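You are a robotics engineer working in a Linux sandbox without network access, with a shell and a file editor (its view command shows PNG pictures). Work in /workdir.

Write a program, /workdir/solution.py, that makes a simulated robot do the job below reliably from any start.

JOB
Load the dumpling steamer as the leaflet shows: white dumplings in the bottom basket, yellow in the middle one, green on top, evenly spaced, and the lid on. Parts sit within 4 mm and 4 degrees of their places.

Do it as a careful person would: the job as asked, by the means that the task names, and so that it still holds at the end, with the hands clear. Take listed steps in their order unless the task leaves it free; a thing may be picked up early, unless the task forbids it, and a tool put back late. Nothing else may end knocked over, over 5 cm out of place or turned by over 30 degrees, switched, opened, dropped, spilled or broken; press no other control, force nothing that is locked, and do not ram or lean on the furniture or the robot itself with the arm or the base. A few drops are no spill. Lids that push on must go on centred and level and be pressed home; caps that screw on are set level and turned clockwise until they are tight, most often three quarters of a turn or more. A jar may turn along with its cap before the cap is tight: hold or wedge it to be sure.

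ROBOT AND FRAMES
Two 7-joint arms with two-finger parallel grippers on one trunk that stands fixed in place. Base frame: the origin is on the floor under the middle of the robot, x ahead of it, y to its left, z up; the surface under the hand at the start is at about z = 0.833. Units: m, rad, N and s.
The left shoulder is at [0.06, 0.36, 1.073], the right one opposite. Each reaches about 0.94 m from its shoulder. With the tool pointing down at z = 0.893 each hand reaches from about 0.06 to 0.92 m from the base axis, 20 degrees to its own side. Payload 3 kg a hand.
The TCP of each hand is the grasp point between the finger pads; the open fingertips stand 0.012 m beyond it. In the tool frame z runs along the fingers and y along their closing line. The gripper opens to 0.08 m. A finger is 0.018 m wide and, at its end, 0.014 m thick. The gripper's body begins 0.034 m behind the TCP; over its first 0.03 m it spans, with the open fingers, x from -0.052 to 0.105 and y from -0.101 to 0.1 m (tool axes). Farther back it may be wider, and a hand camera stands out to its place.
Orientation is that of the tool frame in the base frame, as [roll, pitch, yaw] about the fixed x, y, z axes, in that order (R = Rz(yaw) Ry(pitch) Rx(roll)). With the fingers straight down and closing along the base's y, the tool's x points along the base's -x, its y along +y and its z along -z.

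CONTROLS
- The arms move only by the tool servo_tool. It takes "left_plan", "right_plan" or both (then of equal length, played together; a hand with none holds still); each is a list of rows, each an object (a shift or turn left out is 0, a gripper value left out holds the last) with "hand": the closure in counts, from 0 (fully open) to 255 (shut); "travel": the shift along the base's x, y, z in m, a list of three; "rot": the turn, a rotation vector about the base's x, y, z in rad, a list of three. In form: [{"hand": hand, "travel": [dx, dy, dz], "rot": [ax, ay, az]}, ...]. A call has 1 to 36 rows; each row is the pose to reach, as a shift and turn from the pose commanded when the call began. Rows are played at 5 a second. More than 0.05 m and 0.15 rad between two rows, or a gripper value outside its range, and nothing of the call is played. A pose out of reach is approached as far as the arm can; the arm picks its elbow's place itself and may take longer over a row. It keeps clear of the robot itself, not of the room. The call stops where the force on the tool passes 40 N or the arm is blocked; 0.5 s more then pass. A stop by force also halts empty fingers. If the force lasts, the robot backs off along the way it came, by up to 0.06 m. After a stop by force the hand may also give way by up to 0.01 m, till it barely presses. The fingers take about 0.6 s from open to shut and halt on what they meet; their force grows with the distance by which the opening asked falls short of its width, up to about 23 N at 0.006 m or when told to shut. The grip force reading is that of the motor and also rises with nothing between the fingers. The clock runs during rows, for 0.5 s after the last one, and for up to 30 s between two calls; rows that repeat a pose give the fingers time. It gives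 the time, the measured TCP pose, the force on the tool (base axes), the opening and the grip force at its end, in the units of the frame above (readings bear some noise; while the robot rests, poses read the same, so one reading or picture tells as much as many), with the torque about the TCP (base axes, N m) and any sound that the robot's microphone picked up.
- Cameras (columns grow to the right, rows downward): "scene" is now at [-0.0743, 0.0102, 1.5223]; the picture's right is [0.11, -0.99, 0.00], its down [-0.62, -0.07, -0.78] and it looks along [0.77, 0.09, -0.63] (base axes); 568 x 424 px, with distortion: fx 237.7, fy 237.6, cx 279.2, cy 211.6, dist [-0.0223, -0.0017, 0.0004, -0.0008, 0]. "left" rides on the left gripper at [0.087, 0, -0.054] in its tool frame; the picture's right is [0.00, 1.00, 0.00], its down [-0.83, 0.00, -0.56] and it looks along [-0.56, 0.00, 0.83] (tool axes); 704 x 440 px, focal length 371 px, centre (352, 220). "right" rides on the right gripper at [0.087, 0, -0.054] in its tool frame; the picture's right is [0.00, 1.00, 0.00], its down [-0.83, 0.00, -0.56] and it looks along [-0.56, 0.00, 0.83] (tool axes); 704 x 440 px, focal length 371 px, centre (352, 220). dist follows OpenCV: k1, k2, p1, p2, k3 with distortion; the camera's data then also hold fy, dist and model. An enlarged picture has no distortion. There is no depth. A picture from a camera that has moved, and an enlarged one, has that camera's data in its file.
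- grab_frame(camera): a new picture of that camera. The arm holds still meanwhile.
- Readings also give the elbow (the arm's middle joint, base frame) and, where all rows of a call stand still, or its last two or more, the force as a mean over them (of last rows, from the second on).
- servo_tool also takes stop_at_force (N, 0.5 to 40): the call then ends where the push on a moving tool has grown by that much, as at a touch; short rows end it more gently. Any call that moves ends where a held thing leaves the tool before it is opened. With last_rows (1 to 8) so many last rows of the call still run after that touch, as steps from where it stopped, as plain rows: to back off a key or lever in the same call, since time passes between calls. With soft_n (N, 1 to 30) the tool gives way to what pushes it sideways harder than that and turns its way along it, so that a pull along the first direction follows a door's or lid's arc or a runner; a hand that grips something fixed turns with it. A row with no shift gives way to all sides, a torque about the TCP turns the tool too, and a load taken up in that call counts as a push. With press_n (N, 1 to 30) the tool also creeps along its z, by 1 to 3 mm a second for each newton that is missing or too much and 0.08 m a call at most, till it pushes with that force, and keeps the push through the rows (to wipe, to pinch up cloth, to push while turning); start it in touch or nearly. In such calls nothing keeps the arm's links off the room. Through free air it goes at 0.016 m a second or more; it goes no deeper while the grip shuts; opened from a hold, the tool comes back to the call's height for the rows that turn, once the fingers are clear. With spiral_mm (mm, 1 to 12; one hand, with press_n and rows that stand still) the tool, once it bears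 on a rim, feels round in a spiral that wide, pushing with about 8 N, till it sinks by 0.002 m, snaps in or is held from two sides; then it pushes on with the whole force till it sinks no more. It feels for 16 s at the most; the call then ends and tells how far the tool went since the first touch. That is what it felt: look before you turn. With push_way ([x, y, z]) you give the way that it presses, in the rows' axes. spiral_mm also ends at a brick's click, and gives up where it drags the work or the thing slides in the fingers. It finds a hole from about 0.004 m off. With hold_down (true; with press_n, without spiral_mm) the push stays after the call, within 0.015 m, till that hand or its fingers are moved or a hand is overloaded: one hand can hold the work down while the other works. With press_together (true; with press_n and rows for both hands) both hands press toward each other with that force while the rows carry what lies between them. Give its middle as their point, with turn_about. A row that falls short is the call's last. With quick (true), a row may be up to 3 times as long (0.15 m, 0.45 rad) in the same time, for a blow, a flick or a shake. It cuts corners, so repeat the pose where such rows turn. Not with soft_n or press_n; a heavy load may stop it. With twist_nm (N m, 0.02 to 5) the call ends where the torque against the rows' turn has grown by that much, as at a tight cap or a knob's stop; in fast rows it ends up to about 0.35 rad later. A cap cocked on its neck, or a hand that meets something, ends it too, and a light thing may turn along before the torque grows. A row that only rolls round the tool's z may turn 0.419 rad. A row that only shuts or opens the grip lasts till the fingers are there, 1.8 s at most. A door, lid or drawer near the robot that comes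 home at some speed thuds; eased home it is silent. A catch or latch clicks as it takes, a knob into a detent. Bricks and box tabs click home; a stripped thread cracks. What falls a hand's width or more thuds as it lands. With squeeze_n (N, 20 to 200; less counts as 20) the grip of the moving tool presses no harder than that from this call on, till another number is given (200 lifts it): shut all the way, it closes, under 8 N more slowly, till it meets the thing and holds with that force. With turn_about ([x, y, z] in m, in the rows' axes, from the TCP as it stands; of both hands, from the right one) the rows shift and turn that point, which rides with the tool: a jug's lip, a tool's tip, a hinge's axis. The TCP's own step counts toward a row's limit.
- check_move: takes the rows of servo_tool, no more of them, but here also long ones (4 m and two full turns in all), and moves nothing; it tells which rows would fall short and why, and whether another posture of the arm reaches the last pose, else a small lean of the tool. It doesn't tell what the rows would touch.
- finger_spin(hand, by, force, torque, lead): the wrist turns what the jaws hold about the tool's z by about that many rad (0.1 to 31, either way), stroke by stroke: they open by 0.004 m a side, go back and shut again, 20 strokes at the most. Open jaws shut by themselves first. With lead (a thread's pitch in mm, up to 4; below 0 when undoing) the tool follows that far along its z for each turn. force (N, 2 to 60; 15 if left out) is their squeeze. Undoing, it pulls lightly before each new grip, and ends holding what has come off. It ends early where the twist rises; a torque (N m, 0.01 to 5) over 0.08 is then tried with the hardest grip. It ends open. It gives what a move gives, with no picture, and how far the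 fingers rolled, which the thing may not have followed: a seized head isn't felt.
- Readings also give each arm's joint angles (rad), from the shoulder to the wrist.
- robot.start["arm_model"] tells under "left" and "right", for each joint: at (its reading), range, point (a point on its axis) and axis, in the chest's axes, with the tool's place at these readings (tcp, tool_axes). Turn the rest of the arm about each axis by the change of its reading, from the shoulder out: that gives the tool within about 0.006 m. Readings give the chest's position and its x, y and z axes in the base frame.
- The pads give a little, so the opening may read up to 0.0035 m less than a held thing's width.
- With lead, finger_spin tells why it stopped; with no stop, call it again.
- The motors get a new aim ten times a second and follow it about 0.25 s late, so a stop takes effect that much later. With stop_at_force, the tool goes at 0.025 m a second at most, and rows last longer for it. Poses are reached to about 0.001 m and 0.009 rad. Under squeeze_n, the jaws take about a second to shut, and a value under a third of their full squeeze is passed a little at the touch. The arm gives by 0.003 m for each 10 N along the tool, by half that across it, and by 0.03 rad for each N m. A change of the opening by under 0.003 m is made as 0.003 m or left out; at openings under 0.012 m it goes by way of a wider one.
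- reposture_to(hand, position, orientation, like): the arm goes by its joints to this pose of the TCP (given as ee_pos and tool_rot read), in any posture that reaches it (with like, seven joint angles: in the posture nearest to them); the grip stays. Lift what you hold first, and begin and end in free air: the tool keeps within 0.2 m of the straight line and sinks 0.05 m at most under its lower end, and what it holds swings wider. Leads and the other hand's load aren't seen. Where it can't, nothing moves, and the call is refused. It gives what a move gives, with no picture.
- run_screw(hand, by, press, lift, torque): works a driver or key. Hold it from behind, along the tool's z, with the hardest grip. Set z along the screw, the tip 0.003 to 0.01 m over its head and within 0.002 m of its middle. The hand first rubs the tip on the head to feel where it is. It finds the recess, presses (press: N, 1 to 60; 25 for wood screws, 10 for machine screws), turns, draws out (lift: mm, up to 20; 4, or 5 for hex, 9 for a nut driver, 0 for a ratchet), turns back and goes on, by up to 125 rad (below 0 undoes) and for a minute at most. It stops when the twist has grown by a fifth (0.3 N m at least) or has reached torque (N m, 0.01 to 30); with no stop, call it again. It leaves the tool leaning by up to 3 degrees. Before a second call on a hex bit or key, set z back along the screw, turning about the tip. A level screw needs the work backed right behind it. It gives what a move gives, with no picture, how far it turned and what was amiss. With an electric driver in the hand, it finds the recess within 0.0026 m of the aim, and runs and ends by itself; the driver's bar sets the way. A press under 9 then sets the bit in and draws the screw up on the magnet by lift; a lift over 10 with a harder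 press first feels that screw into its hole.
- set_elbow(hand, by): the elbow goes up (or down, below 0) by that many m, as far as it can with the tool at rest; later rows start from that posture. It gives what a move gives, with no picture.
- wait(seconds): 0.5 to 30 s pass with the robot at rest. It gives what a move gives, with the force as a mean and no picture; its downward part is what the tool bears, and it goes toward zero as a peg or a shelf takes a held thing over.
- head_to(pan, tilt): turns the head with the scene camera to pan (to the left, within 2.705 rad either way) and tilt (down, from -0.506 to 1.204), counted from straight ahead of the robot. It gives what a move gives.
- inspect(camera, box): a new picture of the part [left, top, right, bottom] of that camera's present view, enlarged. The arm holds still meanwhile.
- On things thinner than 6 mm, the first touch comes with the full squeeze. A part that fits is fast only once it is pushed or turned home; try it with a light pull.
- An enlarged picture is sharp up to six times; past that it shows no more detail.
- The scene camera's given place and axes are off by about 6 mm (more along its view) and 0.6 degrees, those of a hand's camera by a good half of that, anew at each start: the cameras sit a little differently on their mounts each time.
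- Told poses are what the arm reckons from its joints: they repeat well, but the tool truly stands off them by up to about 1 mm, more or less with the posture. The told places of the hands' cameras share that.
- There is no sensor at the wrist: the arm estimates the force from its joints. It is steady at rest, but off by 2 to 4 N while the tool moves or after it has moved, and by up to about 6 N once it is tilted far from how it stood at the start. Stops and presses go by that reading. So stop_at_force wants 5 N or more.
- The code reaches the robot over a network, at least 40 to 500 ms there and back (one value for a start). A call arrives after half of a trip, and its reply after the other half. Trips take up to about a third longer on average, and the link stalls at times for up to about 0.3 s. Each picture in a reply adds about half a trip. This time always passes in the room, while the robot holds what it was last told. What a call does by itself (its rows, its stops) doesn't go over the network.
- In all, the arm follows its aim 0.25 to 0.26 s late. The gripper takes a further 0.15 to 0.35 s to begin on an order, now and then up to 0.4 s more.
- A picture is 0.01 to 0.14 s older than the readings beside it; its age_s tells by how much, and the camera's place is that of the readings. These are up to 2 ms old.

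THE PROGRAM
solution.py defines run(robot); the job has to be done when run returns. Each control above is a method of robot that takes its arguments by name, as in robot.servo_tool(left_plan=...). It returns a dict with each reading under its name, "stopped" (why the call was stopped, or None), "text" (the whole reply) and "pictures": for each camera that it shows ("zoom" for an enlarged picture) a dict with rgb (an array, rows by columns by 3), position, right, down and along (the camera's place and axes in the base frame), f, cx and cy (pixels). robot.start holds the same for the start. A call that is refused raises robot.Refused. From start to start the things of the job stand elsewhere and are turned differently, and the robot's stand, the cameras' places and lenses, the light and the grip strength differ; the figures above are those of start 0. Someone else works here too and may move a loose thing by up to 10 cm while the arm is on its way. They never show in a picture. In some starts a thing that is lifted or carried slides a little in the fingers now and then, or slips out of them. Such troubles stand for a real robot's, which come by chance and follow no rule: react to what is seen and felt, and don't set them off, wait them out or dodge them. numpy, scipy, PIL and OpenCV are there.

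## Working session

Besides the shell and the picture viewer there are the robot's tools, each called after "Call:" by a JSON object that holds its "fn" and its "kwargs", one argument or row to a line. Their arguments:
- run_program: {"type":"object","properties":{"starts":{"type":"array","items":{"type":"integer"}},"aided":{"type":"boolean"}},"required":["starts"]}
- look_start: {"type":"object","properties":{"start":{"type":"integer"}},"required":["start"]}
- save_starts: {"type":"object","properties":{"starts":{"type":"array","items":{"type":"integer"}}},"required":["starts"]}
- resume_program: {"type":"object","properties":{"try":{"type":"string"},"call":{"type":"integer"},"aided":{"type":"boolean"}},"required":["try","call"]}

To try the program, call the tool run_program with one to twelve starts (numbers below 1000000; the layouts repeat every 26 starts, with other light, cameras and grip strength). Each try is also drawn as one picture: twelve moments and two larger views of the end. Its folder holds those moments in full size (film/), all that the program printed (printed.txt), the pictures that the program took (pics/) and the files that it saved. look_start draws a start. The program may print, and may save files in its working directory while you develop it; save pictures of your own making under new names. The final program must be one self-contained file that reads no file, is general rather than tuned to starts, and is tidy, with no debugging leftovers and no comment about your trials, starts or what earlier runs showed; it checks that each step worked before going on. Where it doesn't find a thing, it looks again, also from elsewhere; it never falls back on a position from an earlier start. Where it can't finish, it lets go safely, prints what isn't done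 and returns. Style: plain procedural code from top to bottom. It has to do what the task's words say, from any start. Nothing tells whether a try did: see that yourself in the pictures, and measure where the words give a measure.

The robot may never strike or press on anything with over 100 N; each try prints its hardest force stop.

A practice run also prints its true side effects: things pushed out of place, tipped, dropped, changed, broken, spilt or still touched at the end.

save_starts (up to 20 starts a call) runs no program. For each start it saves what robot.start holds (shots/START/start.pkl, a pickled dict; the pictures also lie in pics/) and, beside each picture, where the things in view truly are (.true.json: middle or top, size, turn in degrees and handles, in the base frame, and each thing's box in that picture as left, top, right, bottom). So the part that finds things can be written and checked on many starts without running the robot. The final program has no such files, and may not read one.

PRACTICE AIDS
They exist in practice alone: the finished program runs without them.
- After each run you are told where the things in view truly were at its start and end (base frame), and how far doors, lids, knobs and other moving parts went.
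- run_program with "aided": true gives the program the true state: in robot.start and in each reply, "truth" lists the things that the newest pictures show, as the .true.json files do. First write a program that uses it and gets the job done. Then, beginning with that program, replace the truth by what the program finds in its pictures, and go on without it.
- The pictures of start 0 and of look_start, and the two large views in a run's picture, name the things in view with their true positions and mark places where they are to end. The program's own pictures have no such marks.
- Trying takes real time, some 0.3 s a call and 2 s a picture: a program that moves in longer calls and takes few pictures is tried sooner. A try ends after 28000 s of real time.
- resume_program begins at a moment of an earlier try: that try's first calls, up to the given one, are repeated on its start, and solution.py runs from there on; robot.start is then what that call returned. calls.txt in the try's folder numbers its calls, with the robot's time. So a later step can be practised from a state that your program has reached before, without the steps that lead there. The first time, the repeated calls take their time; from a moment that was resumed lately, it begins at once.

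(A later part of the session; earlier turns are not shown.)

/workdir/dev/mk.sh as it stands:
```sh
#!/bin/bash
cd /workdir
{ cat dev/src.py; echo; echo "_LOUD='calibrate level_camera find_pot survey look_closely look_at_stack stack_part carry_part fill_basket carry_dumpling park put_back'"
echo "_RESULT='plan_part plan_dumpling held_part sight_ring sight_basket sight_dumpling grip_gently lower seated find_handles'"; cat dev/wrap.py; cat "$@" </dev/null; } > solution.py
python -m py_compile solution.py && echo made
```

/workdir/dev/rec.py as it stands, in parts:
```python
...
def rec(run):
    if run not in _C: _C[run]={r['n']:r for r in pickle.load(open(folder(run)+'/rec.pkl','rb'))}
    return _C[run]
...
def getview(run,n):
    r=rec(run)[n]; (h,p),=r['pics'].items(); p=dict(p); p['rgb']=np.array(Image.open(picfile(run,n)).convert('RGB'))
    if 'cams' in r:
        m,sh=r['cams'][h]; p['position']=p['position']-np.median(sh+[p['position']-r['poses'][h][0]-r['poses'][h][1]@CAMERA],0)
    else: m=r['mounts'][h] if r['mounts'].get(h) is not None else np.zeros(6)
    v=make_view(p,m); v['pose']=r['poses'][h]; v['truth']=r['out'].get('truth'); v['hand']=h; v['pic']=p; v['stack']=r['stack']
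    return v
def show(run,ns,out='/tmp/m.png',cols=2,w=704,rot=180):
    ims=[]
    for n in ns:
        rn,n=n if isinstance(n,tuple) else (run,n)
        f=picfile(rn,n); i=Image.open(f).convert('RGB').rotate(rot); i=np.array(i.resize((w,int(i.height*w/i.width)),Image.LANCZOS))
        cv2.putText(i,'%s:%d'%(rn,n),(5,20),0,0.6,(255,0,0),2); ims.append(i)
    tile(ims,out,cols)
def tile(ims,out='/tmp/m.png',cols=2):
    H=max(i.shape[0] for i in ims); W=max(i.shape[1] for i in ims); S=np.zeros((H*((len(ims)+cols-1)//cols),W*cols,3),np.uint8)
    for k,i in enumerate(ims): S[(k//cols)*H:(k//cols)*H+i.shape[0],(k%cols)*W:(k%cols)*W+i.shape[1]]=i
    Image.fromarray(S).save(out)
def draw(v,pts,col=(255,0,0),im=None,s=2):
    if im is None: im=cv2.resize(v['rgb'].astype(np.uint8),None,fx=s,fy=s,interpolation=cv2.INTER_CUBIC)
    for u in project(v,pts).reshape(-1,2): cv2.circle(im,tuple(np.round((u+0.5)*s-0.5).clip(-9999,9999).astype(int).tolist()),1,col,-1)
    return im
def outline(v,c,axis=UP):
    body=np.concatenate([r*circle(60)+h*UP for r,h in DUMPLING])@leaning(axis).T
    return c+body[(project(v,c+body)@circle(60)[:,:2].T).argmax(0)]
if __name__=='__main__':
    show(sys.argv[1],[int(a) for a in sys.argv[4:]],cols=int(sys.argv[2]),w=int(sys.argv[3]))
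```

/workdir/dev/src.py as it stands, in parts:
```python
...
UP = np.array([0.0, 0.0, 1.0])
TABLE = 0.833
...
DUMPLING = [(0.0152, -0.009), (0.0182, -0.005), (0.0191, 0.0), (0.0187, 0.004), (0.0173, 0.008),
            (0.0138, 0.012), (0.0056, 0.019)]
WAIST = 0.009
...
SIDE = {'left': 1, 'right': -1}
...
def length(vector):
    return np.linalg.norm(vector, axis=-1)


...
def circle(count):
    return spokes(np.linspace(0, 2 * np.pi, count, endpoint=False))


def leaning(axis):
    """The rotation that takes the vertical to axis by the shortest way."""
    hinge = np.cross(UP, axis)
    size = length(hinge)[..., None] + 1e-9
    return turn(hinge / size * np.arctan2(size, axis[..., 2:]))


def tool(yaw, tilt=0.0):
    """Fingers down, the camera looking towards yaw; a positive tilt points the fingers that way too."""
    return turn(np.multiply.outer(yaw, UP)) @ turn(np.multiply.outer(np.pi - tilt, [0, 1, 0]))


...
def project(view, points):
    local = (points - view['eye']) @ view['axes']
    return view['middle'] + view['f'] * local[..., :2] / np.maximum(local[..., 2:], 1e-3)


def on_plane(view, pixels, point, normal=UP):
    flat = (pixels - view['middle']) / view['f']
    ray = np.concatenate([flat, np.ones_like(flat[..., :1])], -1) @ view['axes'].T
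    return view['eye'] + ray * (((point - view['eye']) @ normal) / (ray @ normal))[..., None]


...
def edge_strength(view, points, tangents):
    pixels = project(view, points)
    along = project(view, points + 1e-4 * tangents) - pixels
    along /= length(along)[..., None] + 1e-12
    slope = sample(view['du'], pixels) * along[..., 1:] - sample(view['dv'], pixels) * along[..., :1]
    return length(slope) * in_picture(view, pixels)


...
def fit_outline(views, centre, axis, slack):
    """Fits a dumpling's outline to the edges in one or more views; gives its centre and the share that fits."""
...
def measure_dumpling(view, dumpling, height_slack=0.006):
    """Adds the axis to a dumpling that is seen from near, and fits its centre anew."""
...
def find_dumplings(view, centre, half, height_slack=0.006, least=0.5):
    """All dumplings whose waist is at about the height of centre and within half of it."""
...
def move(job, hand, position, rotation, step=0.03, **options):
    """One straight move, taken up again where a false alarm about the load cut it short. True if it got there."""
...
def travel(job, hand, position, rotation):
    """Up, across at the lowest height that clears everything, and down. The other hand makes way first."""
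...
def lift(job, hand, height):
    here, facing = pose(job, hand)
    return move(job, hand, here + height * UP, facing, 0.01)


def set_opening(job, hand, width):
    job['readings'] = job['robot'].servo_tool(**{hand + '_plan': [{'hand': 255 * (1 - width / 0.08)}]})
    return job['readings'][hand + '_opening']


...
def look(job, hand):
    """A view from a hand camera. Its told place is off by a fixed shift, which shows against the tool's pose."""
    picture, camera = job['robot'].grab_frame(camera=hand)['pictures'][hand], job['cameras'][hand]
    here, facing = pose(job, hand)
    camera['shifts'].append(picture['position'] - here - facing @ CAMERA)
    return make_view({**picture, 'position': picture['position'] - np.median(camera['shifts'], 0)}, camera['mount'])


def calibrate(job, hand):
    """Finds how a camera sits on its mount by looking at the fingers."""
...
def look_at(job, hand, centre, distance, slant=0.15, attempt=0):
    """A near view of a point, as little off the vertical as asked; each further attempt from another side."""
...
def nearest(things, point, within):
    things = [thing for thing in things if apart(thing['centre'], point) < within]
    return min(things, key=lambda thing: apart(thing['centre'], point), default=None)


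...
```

```bash
cd /workdir/runs && sed -n '/^37[5-9] /,/^392 /p' 017_start11/log.txt | grep -v "\. servo\|\. grab\|\. wait" | cut -c1-250; sed -n '/^20[0-6] /p' 017_start11/log.txt | grep -v "\. servo\|\. grab\|\. wait" | cut -c1-200; cd ../dev; python - <<'EOF'
from rec import *
R=rec('018_6'); 
def last(run):
    return [n for n,r in rec(run).items() if r['pics']]
print(last('018_11'),last('018_2'))
show('017_16',[405,424,('017_11',206),('017_11',340),('018_11',last('018_11')[-1]),('018_2',last('018_2')[-1])],cols=2,w=704)
EOF
```

```text
375  626.7     < sight_basket [-0.     -0.0004  0.    ] cpu 0.1
377  630.9     < lower -0.0005 cpu 0.0
379  633.8   < carry_dumpling True cpu 0.3
379  633.8   > look_at_stack  right None 2
382  639.3   < look_at_stack True cpu 0.5
382  639.3         = <basket [ 0.7587 -0.0355  1.05  ] lean 0.7 sup 1.00 grain -0.2> [err [-0.3  0.5  0. ] yaw 0.0 tilt 0] 
382  639.3         = <green [ 0.7276 -0.0523  1.0146] lean 0.0 sup 0.92 crown 0.42> [err [-0.4  0.7  0.6] yaw -69.0 tilt 0] off 1.0
382  639.3         = <green [ 0.7881 -0.0522  1.0129] lean 0.0 sup 0.88 crown 0.53> [err [ 0.1  0.8 -1.1] yaw -89.0 tilt 0] off 0.6
382  639.3   < plan_dumpling None cpu 0.2
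382  639.3   > look_at_stack  left None 2
382  639.3       > park  right
384  646.0       < park None cpu 0.0
387  652.5   < look_at_stack True cpu 0.5
387  652.5         = <basket [ 0.7576 -0.0353  1.05  ] lean 0.7 sup 1.00 grain -0.2> [err [-1.4  0.7  0. ] yaw 0.0 tilt 0] 
387  652.5         = <green [ 0.7261 -0.0524  1.0121] lean 0.0 sup 0.92 crown 0.61> [err [-1.9  0.6 -1.9] yaw -69.0 tilt 0] off 1.4
387  652.5         = <green [ 0.7868 -0.0519  1.0103] lean 0.0 sup 0.88 crown 0.72> [err [-1.2  1.1 -3.7] yaw -89.0 tilt 0] off 0.4
387  652.5   > survey  green 1
387  652.5       > park  left
389  659.4       < park None cpu 0.0
391  662.0   < survey True cpu 1.1
391  662.0         = gre(0.746,-0.269) lid(0.895,-0.265) {'centre': array([ 0.6737, -0.2611,  0.841 ]), 'angle': np.float64(1.5009831567151235)}
391  662.0   < plan_dumpling PLAN right <green [ 0.7462 -0.2686  0.8424] lean 0.0 sup 0.82> [err [ 4.2  0.4 -7.6] yaw -14.0 tilt 0] pick 10/8 put 90/8 depth 0.0105 merit -0.0048 target [ 0.7569 -0.0012  1.014 ] final True cpu 0.2
391  662.0   > look_closely  right <green [ 0.7462 -0.2686  0.8424] lean 0.0 sup 0.82> [err [ 4.2  0.4 -7.6] yaw -14.0 tilt 0]
202  338.9   < look_closely <yellow [ 0.6098 -0.2583  0.8498] lean 0.0 sup 1.00 crown 0.71> [err [-0.2  0.7 -0.2] yaw -94.0 tilt 0] cpu 0.4
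202  338.9   < plan_dumpling PLAN right <yellow [ 0.6098 -0.2583  0.8498] lean 0.0 sup 1.00 crown 0.71> [err [-0.2  0.7 -0.2] yaw -94.0 tilt 0] pick 10/8 put 90/8 depth 0.0090 merit -0.0014 target [ 0
202  338.9   > carry_dumpling  PLAN right <yellow [ 0.6098 -0.2583  0.8498] lean 0.0 sup 1.00 crown 0.71> [err [-0.2  0.7 -0.2] yaw -94.0 tilt 0] pick 10/8 put 90/8 depth 0.0090 merit -0.0014 target [
206  343.0     < sight_dumpling None cpu 0.1
206  343.0   < carry_dumpling False cpu 0.1
206  343.0   > look_at_stack  right None 1
[1, 82, 163, 244, 325, 329, 338, 343, 344, 354, 359, 360, 370, 375, 376, 386, 391] [1, 82, 163, 244, 325, 329, 338, 343, 344, 354, 359, 360, 371, 376, 377, 387, 392]
```

View /tmp/m.png

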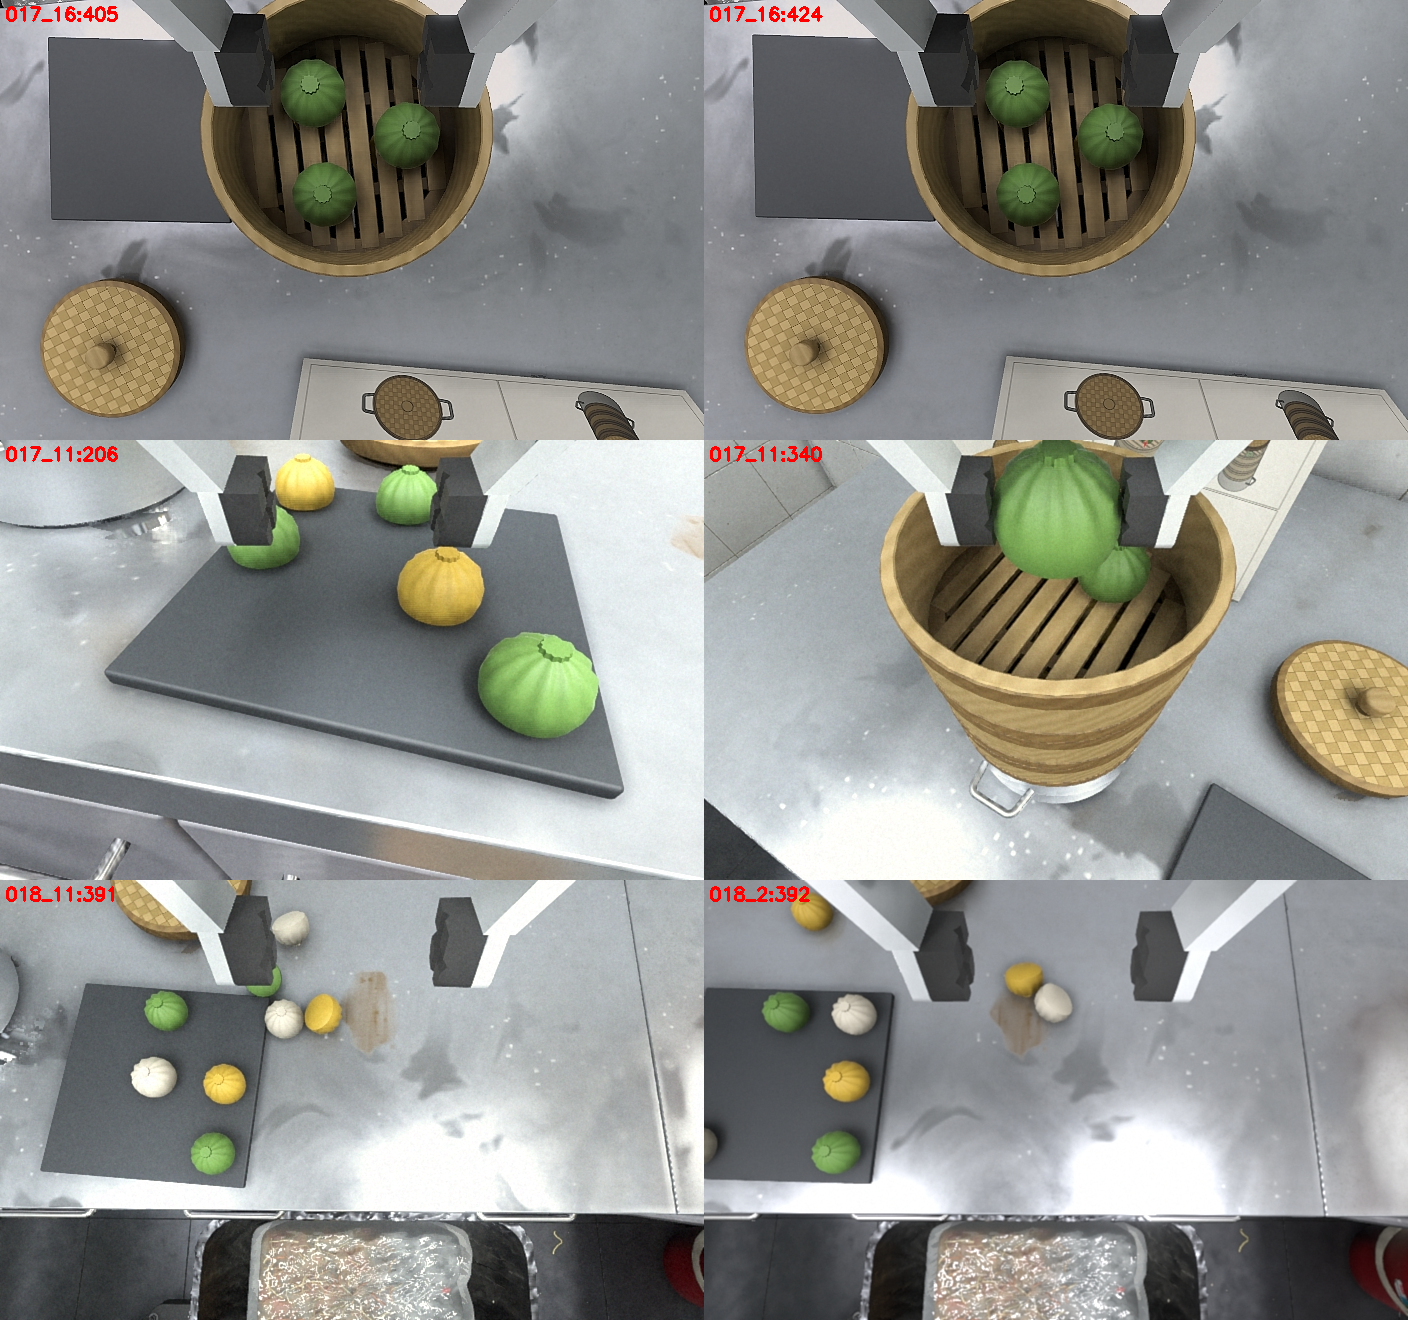

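```bash
cd /workdir/dev && tail -3 ../runs/018_start11/calls.txt | cut -c1-150 && cat > x2.py <<'EOF'

def _run(robot):
    job = {'robot': robot, 'readings': robot.wait(seconds=0.5), 'busy': set(SIDE), 'load': [],
           'cameras': {hand: {'shifts': [], 'mount': np.zeros(6)} for hand in SIDE},
           'things': [], 'mistakes': [], 'board': None, 'stack': [], 'handles': None, 'inside': [], 'front': None}
    h = 'right'
    calibrate(job, h)
    def truth():
        return [t for t in robot.grab_frame(camera=h)['truth'] if 'dumpling' in t['name'] and 'board' not in t['name']]
    ds = [t for t in robot.start['truth'] if 'dumpling' in t['name'] and 'board' not in t['name'] and t['centre'][2] > 0.853 and t['tilt'] < 3]
    ds.sort(key=lambda t: t['centre'][0])
    R = tool(np.radians(-45))
    for k, t in enumerate(ds[:5]):
        c = np.r_[t['centre'][:2], 0.859]
        set_opening(job, h, 0.046); travel(job, h, c + 0.05 * UP, R); move(job, h, c, R, 0.01)
        set_opening(job, h, set_opening(job, h, 0.0376) - 0.0022)
        lift(job, h, 0.05)
        spot = np.array([0.66 + 0.04 * (k % 3), -0.40 - 0.05 * (k % 2), 0.96]); travel(job, h, spot, tool(0.3 * k - 0.4, 0.2))
        set_opening(job, h, 0.046)
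    travel(job, h, np.array([0.68, -0.35, 1.15]), tool(0.0, -0.4))
    for t in truth():
        if t['tilt'] > 40:
            for attempt in range(2):
                look_at(job, h, np.array(t['centre']) + 0.003 * UP, 0.16, 0.15 + 0.25 * attempt, attempt)
    travel(job, h, np.array([0.6, -0.25, 1.17]), tool(0.0)); look(job, h)
    job['readings'] = robot.wait(seconds=0.5)
EOF
./mk.sh dev/x2.py
```

```text
389 465.9 s servo_tool
390 467.8 s servo_tool
391 467.9 s grab_frame
made
```

Call:
{"fn": "run_program", "kwargs": {
  "starts": [0,3,5,7,12,13],
  "aided": true
}}

```text
start 0: the program ran to its end; ended at 137 s after 85 calls; force stops 0; side effects: none; picture: runs/019_start0/film.png
truly, at the start (base frame, m): bamboo basket middle [0.665, 0.23, 0.861], turned -90.0 degrees; white dumpling middle [0.625, 0.011, 0.847], turned 100.0 degrees; white dumpling middle [0.666, -0.122, 0.855], turned -50.0 degrees; white dumpling middle [0.732, -0.188, 0.855], turned -10.0 degrees; bamboo basket middle [0.84, 0.23, 0.861], turned -55.0 degrees; yellow dumpling middle [0.6, -0.122, 0.855], turned -90.0 degrees; yellow dumpling middle [0.666, -0.188, 0.855], turned -50.0 degrees; yellow dumpling middle [0.732, -0.056, 0.855], turned -10.0 degrees; bamboo basket middle [0.743, 0.385, 0.861], turned -22.0 degrees; green dumpling middle [0.6, -0.188, 0.855], turned -90.0 degrees; green dumpling middle [0.666, -0.056, 0.855], turned -50.0 degrees; green dumpling middle [0.732, -0.122, 0.855], turned -10.0 degrees; bamboo lid middle [0.912, -0.176, 0.854], turned 155.0 degrees; dumpling board middle [0.666, -0.122, 0.837], turned -90.0 degrees; steamer pot middle [0.76, 0.065, 0.868], turned 0.0 degrees
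truly, at the end (base frame, m): bamboo basket middle [0.665, 0.23, 0.861], turned -90.0 degrees; white dumpling middle [0.625, 0.011, 0.847], turned 100.0 degrees; white dumpling middle [0.753, -0.284, 0.847], turned -69.0 degrees; white dumpling middle [0.732, -0.188, 0.855], turned -10.0 degrees; bamboo basket middle [0.84, 0.23, 0.861], turned -55.0 degrees; yellow dumpling middle [0.689, -0.526, 0.847], turned 150.0 degrees; yellow dumpling middle [0.819, -0.367, 0.847], turned -65.0 degrees; yellow dumpling middle [0.732, -0.056, 0.855], turned -10.0 degrees; bamboo basket middle [0.743, 0.385, 0.861], turned -22.0 degrees; green dumpling middle [0.771, -0.443, 0.847], turned 109.0 degrees; green dumpling middle [0.765, -0.319, 0.847], turned -4.0 degrees; green dumpling middle [0.732, -0.122, 0.855], turned -10.0 degrees; bamboo lid middle [0.912, -0.176, 0.854], turned 155.0 degrees; dumpling board middle [0.666, -0.122, 0.837], turned -90.0 degrees
calls 85 time 136.6 cpu 2

start 3: the program ran to its end; ended at 114 s after 69 calls; force stops 0; side effects: ds yellow0 on the floor; picture: runs/019_start3/film.png
truly, at the start (base frame, m): bamboo basket middle [0.665, 0.33, 0.861], turned -90.0 degrees; white dumpling middle [0.628, 0.012, 0.855], turned -96.0 degrees; white dumpling middle [0.686, -0.061, 0.855], turned -56.0 degrees; white dumpling middle [0.78, -0.191, 0.847], turned 165.0 degrees; bamboo basket middle [0.84, 0.33, 0.861], turned -55.0 degrees; yellow dumpling middle [0.621, -0.053, 0.855], turned -96.0 degrees; yellow dumpling middle [0.679, -0.126, 0.855], turned -56.0 degrees; yellow dumpling middle [0.759, -0.002, 0.855], turned -16.0 degrees; bamboo basket middle [0.758, 0.484, 0.861], turned -21.0 degrees; green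 dumpling middle [0.613, -0.119, 0.855], turned -96.0 degrees; green dumpling middle [0.694, 0.005, 0.855], turned -56.0 degrees; green dumpling middle [0.752, -0.068, 0.855], turned -16.0 degrees; bamboo lid middle [0.949, -0.155, 0.854], turned -62.0 degrees; steamer pot middle [0.76, 0.165, 0.868], turned 0.0 degrees; dumpling board middle [0.686, -0.061, 0.837], turned -96.0 degrees
truly, at the end (base frame, m): bamboo basket middle [0.665, 0.33, 0.861], turned -90.0 degrees; white dumpling middle [0.872, -0.387, 0.847], turned -4.0 degrees; white dumpling middle [0.685, -0.593, 0.847], turned 67.0 degrees; white dumpling middle [0.78, -0.191, 0.847], turned 165.0 degrees; bamboo basket middle [0.84, 0.33, 0.861], turned -55.0 degrees; yellow dumpling middle [0.838, -0.346, 0.847], turned 15.0 degrees; yellow dumpling middle [0.759, -0.002, 0.855], turned -16.0 degrees; bamboo basket middle [0.758, 0.484, 0.861], turned -21.0 degrees; green dumpling middle [0.68, -0.396, 0.847], turned -16.0 degrees; green dumpling middle [0.694, 0.005, 0.855], turned -56.0 degrees; green dumpling middle [0.752, -0.068, 0.855], turned -16.0 degrees; bamboo lid middle [0.949, -0.155, 0.854], turned -62.0 degrees; dumpling board middle [0.686, -0.061, 0.837], turned -96.0 degrees
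truly, parts that move: middle fridge door turns from 0 (shut) to 105 (open) degrees: 0 at the start, 0 to 0 on the way, 0 at the end
calls 69 time 114.3 cpu 1

start 5: the program ran to its end; ended at 130 s after 67 calls; force stops 1, the hardest at 40 N; side effects: ds green0 broken; picture: runs/019_start5/film.png
truly, at the start (base frame, m): bamboo basket middle [0.665, 0.33, 0.861], turned -90.0 degrees; white dumpling middle [0.612, 0.01, 0.855], turned -83.0 degrees; white dumpling middle [0.686, -0.048, 0.855], turned -43.0 degrees; white dumpling middle [0.76, -0.105, 0.855], turned -3.0 degrees; bamboo basket middle [0.84, 0.33, 0.861], turned -55.0 degrees; yellow dumpling middle [0.62, -0.056, 0.855], turned -83.0 degrees; yellow dumpling middle [0.694, -0.113, 0.855], turned -43.0 degrees; yellow dumpling middle [0.744, 0.026, 0.855], turned -3.0 degrees; bamboo basket middle [0.801, 0.49, 0.861], turned -20.0 degrees; green dumpling middle [0.629, -0.121, 0.855], turned -83.0 degrees; green dumpling middle [0.678, 0.018, 0.855], turned -43.0 degrees; green dumpling middle [0.752, -0.04, 0.855], turned -3.0 degrees; bamboo lid middle [0.905, -0.101, 0.854], turned -69.0 degrees; dumpling board middle [0.686, -0.048, 0.837], turned -83.0 degrees; steamer pot middle [0.76, 0.165, 0.868], turned 0.0 degrees
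truly, at the end (base frame, m): bamboo basket middle [0.665, 0.33, 0.861], turned -90.0 degrees; white dumpling middle [0.761, -0.44, 0.847], turned -97.0 degrees; white dumpling middle [0.889, -0.261, 0.847], turned 45.0 degrees; white dumpling middle [0.76, -0.105, 0.855], turned -3.0 degrees; bamboo basket middle [0.84, 0.33, 0.861], turned -55.0 degrees; yellow dumpling middle [0.873, -0.58, 0.847], turned 162.0 degrees; yellow dumpling middle [0.694, -0.113, 0.855], turned -43.0 degrees; yellow dumpling middle [0.744, 0.026, 0.855], turned -3.0 degrees; bamboo basket middle [0.801, 0.49, 0.861], turned -20.0 degrees; green dumpling middle [0.643, -0.099, 0.853], turned -82.0 degrees; green dumpling middle [0.868, -0.349, 0.847], turned 20.0 degrees; green dumpling middle [0.752, -0.04, 0.855], turned -3.0 degrees; bamboo lid middle [0.905, -0.101, 0.854], turned -69.0 degrees; dumpling board middle [0.686, -0.048, 0.837], turned -83.0 degrees
calls 67 time 129.3 cpu 1

start 7: the program ran to its end; ended at 104 s after 67 calls; force stops 0; side effects: none; picture: runs/019_start7/film.png
truly, at the start (base frame, m): bamboo basket middle [0.665, 0.18, 0.861], turned -90.0 degrees; white dumpling middle [0.611, -0.135, 0.855], turned -90.0 degrees; white dumpling middle [0.677, -0.201, 0.855], turned -50.0 degrees; white dumpling middle [0.763, -0.291, 0.855], turned 50.0 degrees; bamboo basket middle [0.84, 0.18, 0.861], turned -55.0 degrees; yellow dumpling middle [0.611, -0.201, 0.855], turned -90.0 degrees; yellow dumpling middle [0.677, -0.267, 0.855], turned -50.0 degrees; yellow dumpling middle [0.743, -0.134, 0.855], turned -10.0 degrees; bamboo basket middle [0.752, 0.333, 0.861], turned -20.0 degrees; green dumpling middle [0.611,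 -0.267, 0.855], turned -90.0 degrees; green dumpling middle [0.677, -0.135, 0.855], turned -50.0 degrees; green dumpling middle [0.743, -0.2, 0.855], turned -10.0 degrees; bamboo lid middle [0.907, -0.246, 0.854], turned -104.0 degrees; steamer pot middle [0.76, 0.015, 0.868], turned 0.0 degrees; dumpling board middle [0.677, -0.201, 0.837], turned -90.0 degrees
truly, at the end (base frame, m): bamboo basket middle [0.665, 0.18, 0.861], turned -90.0 degrees; white dumpling middle [0.911, -0.508, 0.847], turned -67.0 degrees; white dumpling middle [0.883, -0.329, 0.847], turned -160.0 degrees; white dumpling middle [0.763, -0.291, 0.855], turned 50.0 degrees; bamboo basket middle [0.84, 0.18, 0.861], turned -55.0 degrees; yellow dumpling middle [0.899, -0.415, 0.847], turned 59.0 degrees; yellow dumpling middle [0.841, -0.31, 0.847], turned 52.0 degrees; yellow dumpling middle [0.743, -0.134, 0.855], turned -10.0 degrees; bamboo basket middle [0.752, 0.333, 0.861], turned -20.0 degrees; green dumpling middle [0.625, -0.202, 0.855], turned -90.0 degrees; green dumpling middle [0.677, -0.135, 0.855], turned -50.0 degrees; green dumpling middle [0.743, -0.2, 0.855], turned -10.0 degrees; bamboo lid middle [0.908, -0.244, 0.854], turned -104.0 degrees; dumpling board middle [0.677, -0.201, 0.837], turned -90.0 degrees; steamer pot middle [0.76, 0.015, 0.868], turned 0.0 degrees
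truly, parts that move: middle fridge door turns from 0 (shut) to 105 (open) degrees: 0 at the start, 0 to 0 on the way, 0 at the end
calls 67 time 104.4 cpu 1

start 12: the program ran to its end; ended at 115 s after 80 calls; force stops 0; side effects: none; picture: runs/019_start12/film.png
truly, at the start (base frame, m): bamboo basket middle [0.665, 0.23, 0.861], turned -90.0 degrees; white dumpling middle [0.591, -0.071, 0.855], turned 111.0 degrees; white dumpling middle [0.678, -0.147, 0.855], turned -47.0 degrees; white dumpling middle [0.747, -0.21, 0.855], turned -7.0 degrees; bamboo basket middle [0.84, 0.23, 0.861], turned -55.0 degrees; yellow dumpling middle [0.612, -0.15, 0.855], turned -87.0 degrees; yellow dumpling middle [0.681, -0.213, 0.855], turned -47.0 degrees; yellow dumpling middle [0.741, -0.078, 0.855], turned -7.0 degrees; bamboo basket middle [0.732, 0.388, 0.861], turned -21.0 degrees; green dumpling middle [0.615, -0.216, 0.855], turned -87.0 degrees; green dumpling middle [0.675, -0.081, 0.855], turned -47.0 degrees; green dumpling middle [0.744, -0.144, 0.855], turned -7.0 degrees; bamboo lid middle [0.897, -0.153, 0.854], turned -15.0 degrees; steamer pot middle [0.76, 0.065, 0.868], turned 0.0 degrees; dumpling board middle [0.678, -0.147, 0.837], turned -87.0 degrees
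truly, at the end (base frame, m): bamboo basket middle [0.665, 0.23, 0.861], turned -90.0 degrees; white dumpling middle [0.778, -0.457, 0.852], turned 148.0 degrees; white dumpling middle [0.868, -0.252, 0.847], turned 33.0 degrees; white dumpling middle [0.747, -0.21, 0.855], turned -7.0 degrees; bamboo basket middle [0.84, 0.23, 0.861], turned -55.0 degrees; yellow dumpling middle [0.287, -0.367, 0.503], turned -105.0 degrees; yellow dumpling middle [0.681, -0.213, 0.855], turned -47.0 degrees; yellow dumpling middle [0.741, -0.078, 0.855], turned -7.0 degrees; bamboo basket middle [0.732, 0.388, 0.861], turned -21.0 degrees; green dumpling middle [0.925, -0.351, 0.847], turned -132.0 degrees; green dumpling middle [0.822, -0.374, 0.847], turned -171.0 degrees; green dumpling middle [0.744, -0.144, 0.855], turned -7.0 degrees; bamboo lid middle [0.898, -0.152, 0.854], turned -15.0 degrees; dumpling board middle [0.678, -0.147, 0.837], turned -87.0 degrees
truly, parts that move: middle fridge door turns from 0 (shut) to 105 (open) degrees: 0 at the start, 0 to 0 on the way, 0 at the end
calls 80 time 115.1 cpu 1

start 13: the program ran to its end; ended at 139 s after 84 calls; force stops 0; side effects: none; picture: runs/019_start13/film.png
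truly, at the start (base frame, m): bamboo basket middle [0.665, 0.18, 0.861], turned -90.0 degrees; white dumpling middle [0.693, -0.162, 0.855], turned -117.0 degrees; white dumpling middle [0.722, -0.25, 0.855], turned -77.0 degrees; white dumpling middle [0.751, -0.339, 0.855], turned -37.0 degrees; bamboo basket middle [0.84, 0.18, 0.861], turned -55.0 degrees; yellow dumpling middle [0.66, -0.209, 0.855], turned 37.0 degrees; yellow dumpling middle [0.692, -0.309, 0.855], turned -77.0 degrees; yellow dumpling middle [0.81, -0.211, 0.855], turned -31.0 degrees; bamboo basket middle [0.744, 0.337, 0.861], turned -21.0 degrees; green dumpling middle [0.633, -0.279, 0.855], turned -117.0 degrees; green dumpling middle [0.752, -0.192, 0.855], turned -77.0 degrees; green dumpling middle [0.781, -0.28, 0.855], turned -37.0 degrees; bamboo lid middle [0.946, -0.252, 0.854], turned -176.0 degrees; steamer pot middle [0.76, 0.015, 0.868], turned 0.0 degrees
truly, at the end (base frame, m): bamboo basket middle [0.665, 0.18, 0.861], turned -90.0 degrees; white dumpling middle [0.833, -0.375, 0.847], turned 90.0 degrees; white dumpling middle [0.738, -0.353, 0.855], turned -77.0 degrees; white dumpling middle [0.766, -0.322, 0.855], turned -36.0 degrees; bamboo basket middle [0.84, 0.18, 0.861], turned -55.0 degrees; yellow dumpling middle [0.857, -0.509, 0.847], turned 136.0 degrees; yellow dumpling middle [0.853, -0.333, 0.847], turned -18.0 degrees; yellow dumpling middle [0.81, -0.211, 0.855], turned -31.0 degrees; bamboo basket middle [0.744, 0.337, 0.861], turned -21.0 degrees; green dumpling middle [0.774, -0.443, 0.847], turned -91.0 degrees; green dumpling middle [0.752, -0.192, 0.855], turned -77.0 degrees; green dumpling middle [0.781, -0.28, 0.855], turned -37.0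 degrees; bamboo lid middle [0.946, -0.251, 0.854], turned -176.0 degrees; dumpling board middle [0.722, -0.25, 0.837], turned -117.0 degrees; steamer pot middle [0.76, 0.015, 0.868], turned 0.0 degrees
truly, parts that move: middle fridge door turns from 0 (shut) to 105 (open) degrees: 0 at the start, 0 to 0 on the way, 0 at the end
calls 84 time 139.0 cpu 2
```

```bash
cd /workdir/dev && export OMP_NUM_THREADS=1 OPENBLAS_NUM_THREADS=1 && cat > t23.py <<'EOF'
from rec import *
def overturned():
    out=[]
    for run in ['019_%d'%s for s in (0,3,5,7,12,13)]:
        ns=[n for n,r in rec(run).items() if r['pics']]
        for n in ns[2:-1]:
            v=getview(run,n)
            T=[t for t in v['truth'] if 'dumpling' in t['name'] and 'board' not in t['name'] and t['tilt']>40]
            if not T: continue
            t=min(T,key=lambda t:length(project(v,np.array(t['centre']))-v['middle']-[0,62]))
            out.append((run,n,v,t))
    return out
def crop(v,c,s=3,h=60,im=None):
    u=project(v,c); im=cv2.resize(v['rgb'].astype(np.uint8),None,fx=s,fy=s,interpolation=cv2.INTER_CUBIC) if im is None else im
    return cv2.getRectSubPix(im,(2*h*s,2*h*s),tuple(((u+0.5)*s).tolist()))
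if __name__=='__main__':
    ims=[]
    for run,n,v,t in overturned():
        i=crop(v,np.array(t['centre'])+0.004*UP,2); cv2.putText(i,'%s:%d t%d'%(run[4:],n,t['tilt']),(3,14),0,0.5,(255,0,0),1); ims.append(i)
    print(len(ims)); tile(ims[:40],cols=8)
EOF
python t23.py
```

```text
32
```

View /tmp/m.png

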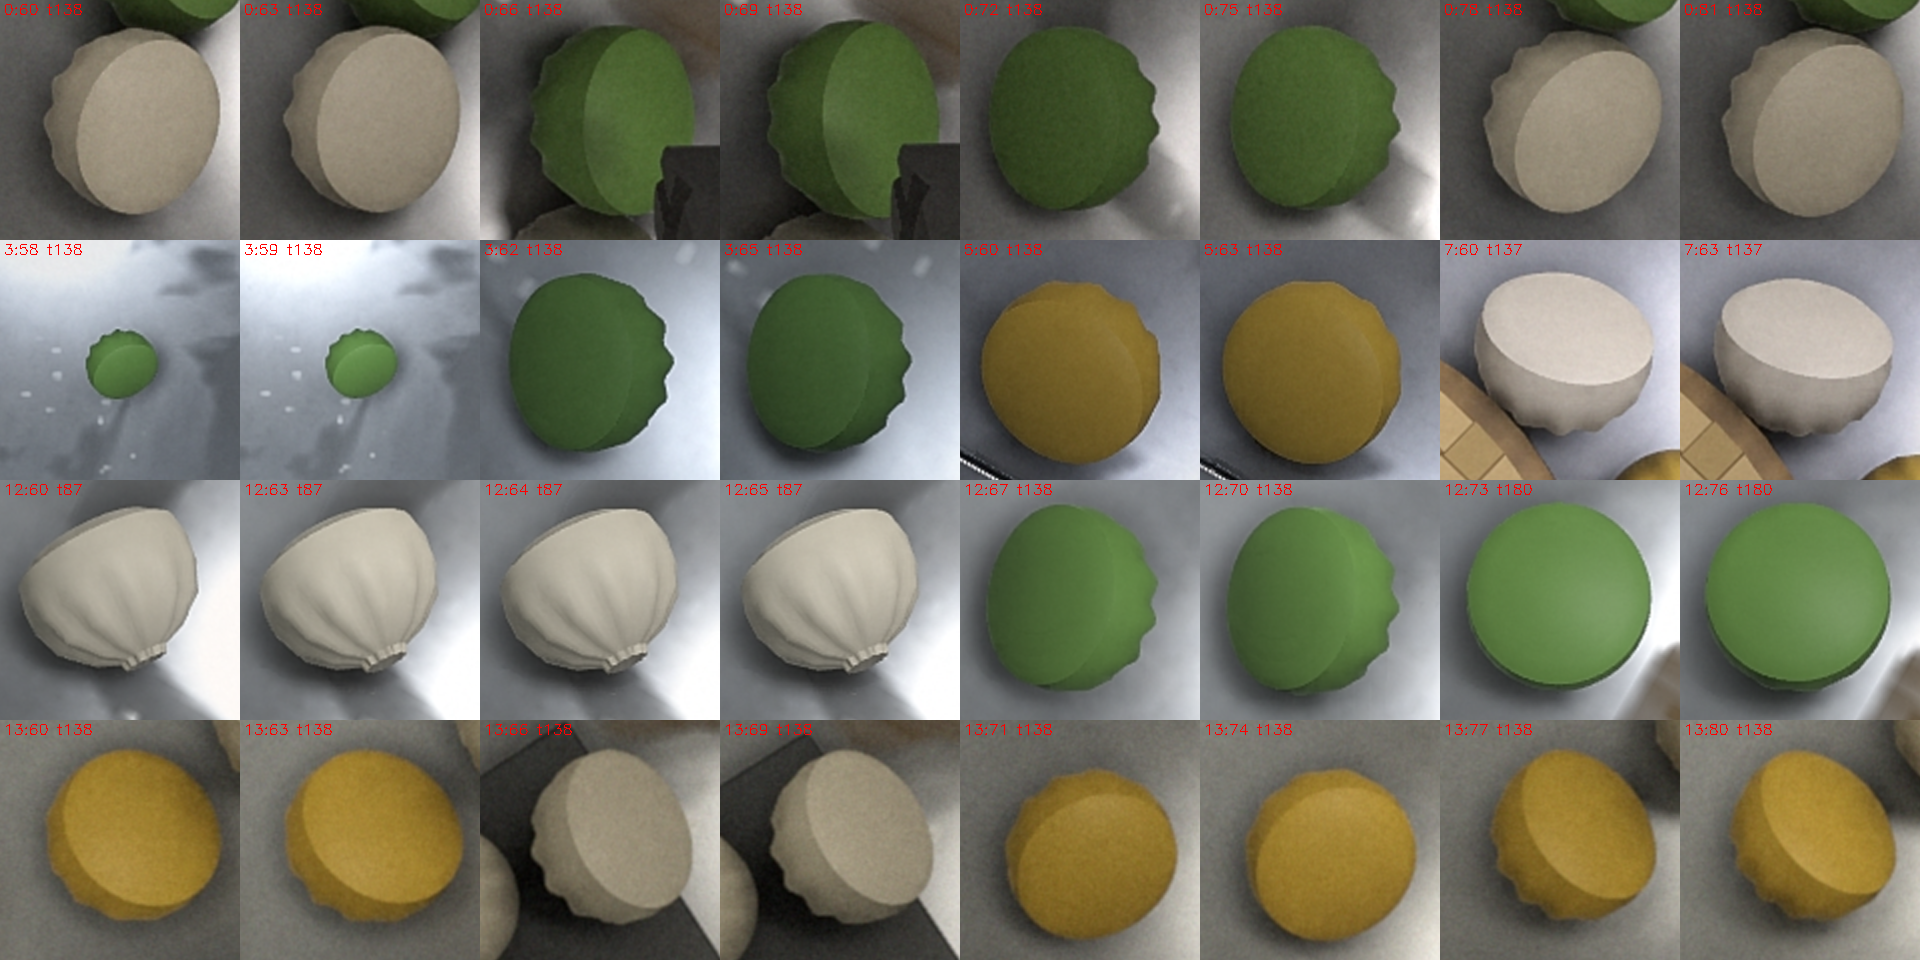

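```bash
cd /workdir/dev && export OMP_NUM_THREADS=1 OPENBLAS_NUM_THREADS=1 && cat > t24.py <<'EOF'
from t23 import *
import time
src.DUMPLING[:2]=[(0.0174,-0.009),(0.0186,-0.005)]
def find_base(view,middle):
    best=(-1,)
    for tilt,count in ((87,24),(139,36),(179,1)):
        for axis in np.sin(np.radians(tilt))*circle(count)+np.cos(np.radians(tilt))*UP:
            centre,support=fit_outline([view],middle-0.0015*axis,axis,[0.01,0.01,0.003])
            rim=circle(60)@leaning(axis).T
            def edges(r):
                power=edge_strength(view,centre-WAIST*axis+r*rim,np.cross(axis,rim)); return power/(power+0.01)
            e=np.max([edges(r) for r in (0.0169,0.0174,0.0179)],0).mean() if tilt>90 else 0.8
            if support+2*e>best[0]: best=(support+2*e,centre,axis,support,e,tilt)
    return best
ims=[]
for run,n,v,t in overturned():
    c=np.array(t['centre']); 
    ds=find_dumplings(v,np.r_[c[:2],TABLE+WAIST+0.005],0.03)
    d=nearest(ds,c,0.012)
    if d is None: print(run,n,'not found'); continue
    s0=d['support']; c0=d['centre'].copy(); measure_dumpling(v,d)
    t0=time.time(); b=find_base(v,on_plane(v,project(v,c0+0.002*UP),(TABLE+0.018)*UP))
    print(run,n,t['tilt'],d['kind'],'sup0 %.2f crown %.2f lean %.0f sup %.2f'%(s0,d['crown'],np.degrees(np.arccos(d['axis'][2])),d['support']),'| tilt',b[5],'az %.0f sup %.2f e %.2f'%(np.degrees(np.arctan2(b[2][1],b[2][0])),b[3],b[4]),np.round((b[1]+0.005*b[2]-c)*1e3,1),'%.1fs'%(time.time()-t0))
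    im=draw(v,outline(v,b[1],b[2]),s=2); im=draw(v,b[1]-WAIST*b[2]+0.0174*circle(30)@leaning(b[2]).T,(0,0,255),im)
    i=crop(v,c+0.004*UP,2,im=im); cv2.putText(i,'%s:%d t%d'%(run[4:],n,t['tilt']),(3,14),0,0.5,(255,0,0),1); ims.append(i)
tile(ims,cols=8)
EOF
python t24.py
```

```text
019_0 60 138 white sup0 0.70 crown 0.35 lean 53 sup 0.80 | tilt 87 az -75 sup 0.85 e 0.80 [-0.5 -7.9 -5.7] 1.0s
019_0 63 138 white sup0 0.77 crown 0.32 lean 39 sup 0.68 | tilt 139 az -10 sup 0.83 e 0.82 [ 1.4 -2.8 -3.5] 1.0s
019_0 66 138 green sup0 0.48 crown 0.24 lean 65 sup 0.70 | tilt 139 az 170 sup 0.75 e 0.87 [-7.7 -2.1  0.3] 1.1s
019_0 69 138 green sup0 0.50 crown 0.29 lean 65 sup 0.65 | tilt 87 az 90 sup 0.82 e 0.80 [-4.7  2.3  1.1] 1.2s
019_0 72 138 green sup0 0.70 crown 0.19 lean 63 sup 0.75 | tilt 87 az -60 sup 0.85 e 0.80 [ 4.8 -3.4 -0.2] 0.9s
019_0 75 138 green sup0 0.72 crown 0.23 lean 72 sup 0.80 | tilt 87 az -105 sup 0.83 e 0.80 [ 1.6 -4.1  0.5] 0.9s
019_0 78 138 white sup0 0.72 crown 0.29 lean 63 sup 0.62 | tilt 139 az 0 sup 0.88 e 0.78 [ 1. -1. -4.] 1.1s
019_0 81 138 white sup0 0.72 crown 0.29 lean 56 sup 0.68 | tilt 87 az 45 sup 0.87 e 0.80 [ 0.6  2.3 -0.6] 1.0s
019_3 58 138 green sup0 0.67 crown 0.16 lean 57 sup 0.73 | tilt 179 az 0 sup 0.65 e 0.88 [ 3.8  1.4 -2.7] 0.9s
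019_3 59 138 green sup0 0.68 crown 0.16 lean 65 sup 0.23 | tilt 179 az 0 sup 0.67 e 0.88 [ 3.5  1.2 -2.8] 0.8s
019_3 62 138 green sup0 0.78 crown 0.22 lean 53 sup 0.73 | tilt 179 az 0 sup 0.78 e 0.84 [ 2.3  2.4 -3. ] 0.9s
019_3 65 138 green sup0 0.72 crown 0.22 lean 44 sup 0.57 | tilt 87 az -135 sup 0.88 e 0.80 [-0.4 -1.6  0.9] 0.9s
019_5 60 138 yellow sup0 0.78 crown 0.21 lean 50 sup 0.80 | tilt 87 az -45 sup 0.92 e 0.80 [ 3.5 -0.3  0. ] 1.0s
019_5 63 138 yellow sup0 0.95 crown 0.24 lean 60 sup 0.95 | tilt 139 az -40 sup 1.00 e 0.79 [ 3.1  0.2 -3.8] 0.9s
019_7 60 137 white sup0 0.62 crown 0.36 lean 58 sup 0.42 | tilt 87 az -30 sup 0.82 e 0.80 [ 4.8 -5.  -1.7] 1.0s
019_7 63 not found
019_12 60 87 white sup0 0.63 crown 0.29 lean 53 sup 0.53 | tilt 139 az -30 sup 0.63 e 0.84 [ 8.4 -5.2 -4.3] 1.0s
019_12 63 87 white sup0 0.65 crown 0.28 lean 68 sup 0.67 | tilt 87 az 0 sup 0.68 e 0.80 [11.3 -3.9 -3.1] 0.9s
019_12 64 87 white sup0 0.62 crown 0.27 lean 73 sup 0.67 | tilt 87 az 135 sup 0.75 e 0.80 [ 1.   0.1 -3.6] 0.8s
019_12 65 87 white sup0 0.62 crown 0.28 lean 57 sup 0.58 | tilt 139 az -30 sup 0.67 e 0.84 [ 8.5 -5.4 -5.6] 0.8s
019_12 67 138 green sup0 0.80 crown 0.21 lean 49 sup 0.68 | tilt 87 az 45 sup 0.90 e 0.80 [ 6.5  4.8 -1.5] 0.9s
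019_12 70 138 green sup0 0.78 crown 0.26 lean 53 sup 0.73 | tilt 87 az 30 sup 0.92 e 0.80 [7.1 3.7 0.2] 1.0s
019_12 73 180 green sup0 0.83 crown 0.15 lean 32 sup 0.90 | tilt 179 az 0 sup 0.83 e 0.86 [ 0.3 -0.2 -2.3] 0.9s
019_12 76 180 green sup0 0.85 crown 0.15 lean 39 sup 0.83 | tilt 87 az -165 sup 0.88 e 0.80 [-3.3 -4.2 -3.7] 1.0s
019_13 60 138 yellow sup0 0.95 crown 0.34 lean 53 sup 0.78 | tilt 179 az 0 sup 0.93 e 0.85 [-2.  -2.2 -4.6] 1.0s
019_13 63 138 yellow sup0 0.87 crown 0.31 lean 54 sup 0.75 | tilt 179 az 0 sup 0.78 e 0.86 [-1.9 -2.4 -4.8] 1.0s
019_13 66 138 white sup0 0.57 crown 0.29 lean 60 sup 0.75 | tilt 139 az 50 sup 0.90 e 0.77 [ 0.1  0.5 -4.9] 1.0s
019_13 69 not found
019_13 71 138 yellow sup0 0.80 crown 0.20 lean 59 sup 0.67 | tilt 179 az 0 sup 0.80 e 0.88 [-4.3  2.1 -3.3] 1.0s
019_13 74 138 yellow sup0 0.95 crown 0.30 lean 47 sup 0.87 | tilt 179 az 0 sup 0.97 e 0.83 [-3.6  1.4 -4.9] 1.0s
019_13 77 138 yellow sup0 0.80 crown 0.30 lean 81 sup 0.37 | tilt 139 az 60 sup 0.92 e 0.82 [-0.5  0.3 -5.4] 0.9s
019_13 80 138 yellow sup0 0.80 crown 0.28 lean 76 sup 0.53 | tilt 139 az 60 sup 0.87 e 0.81 [-0.2  0.  -5.2] 1.0s
```

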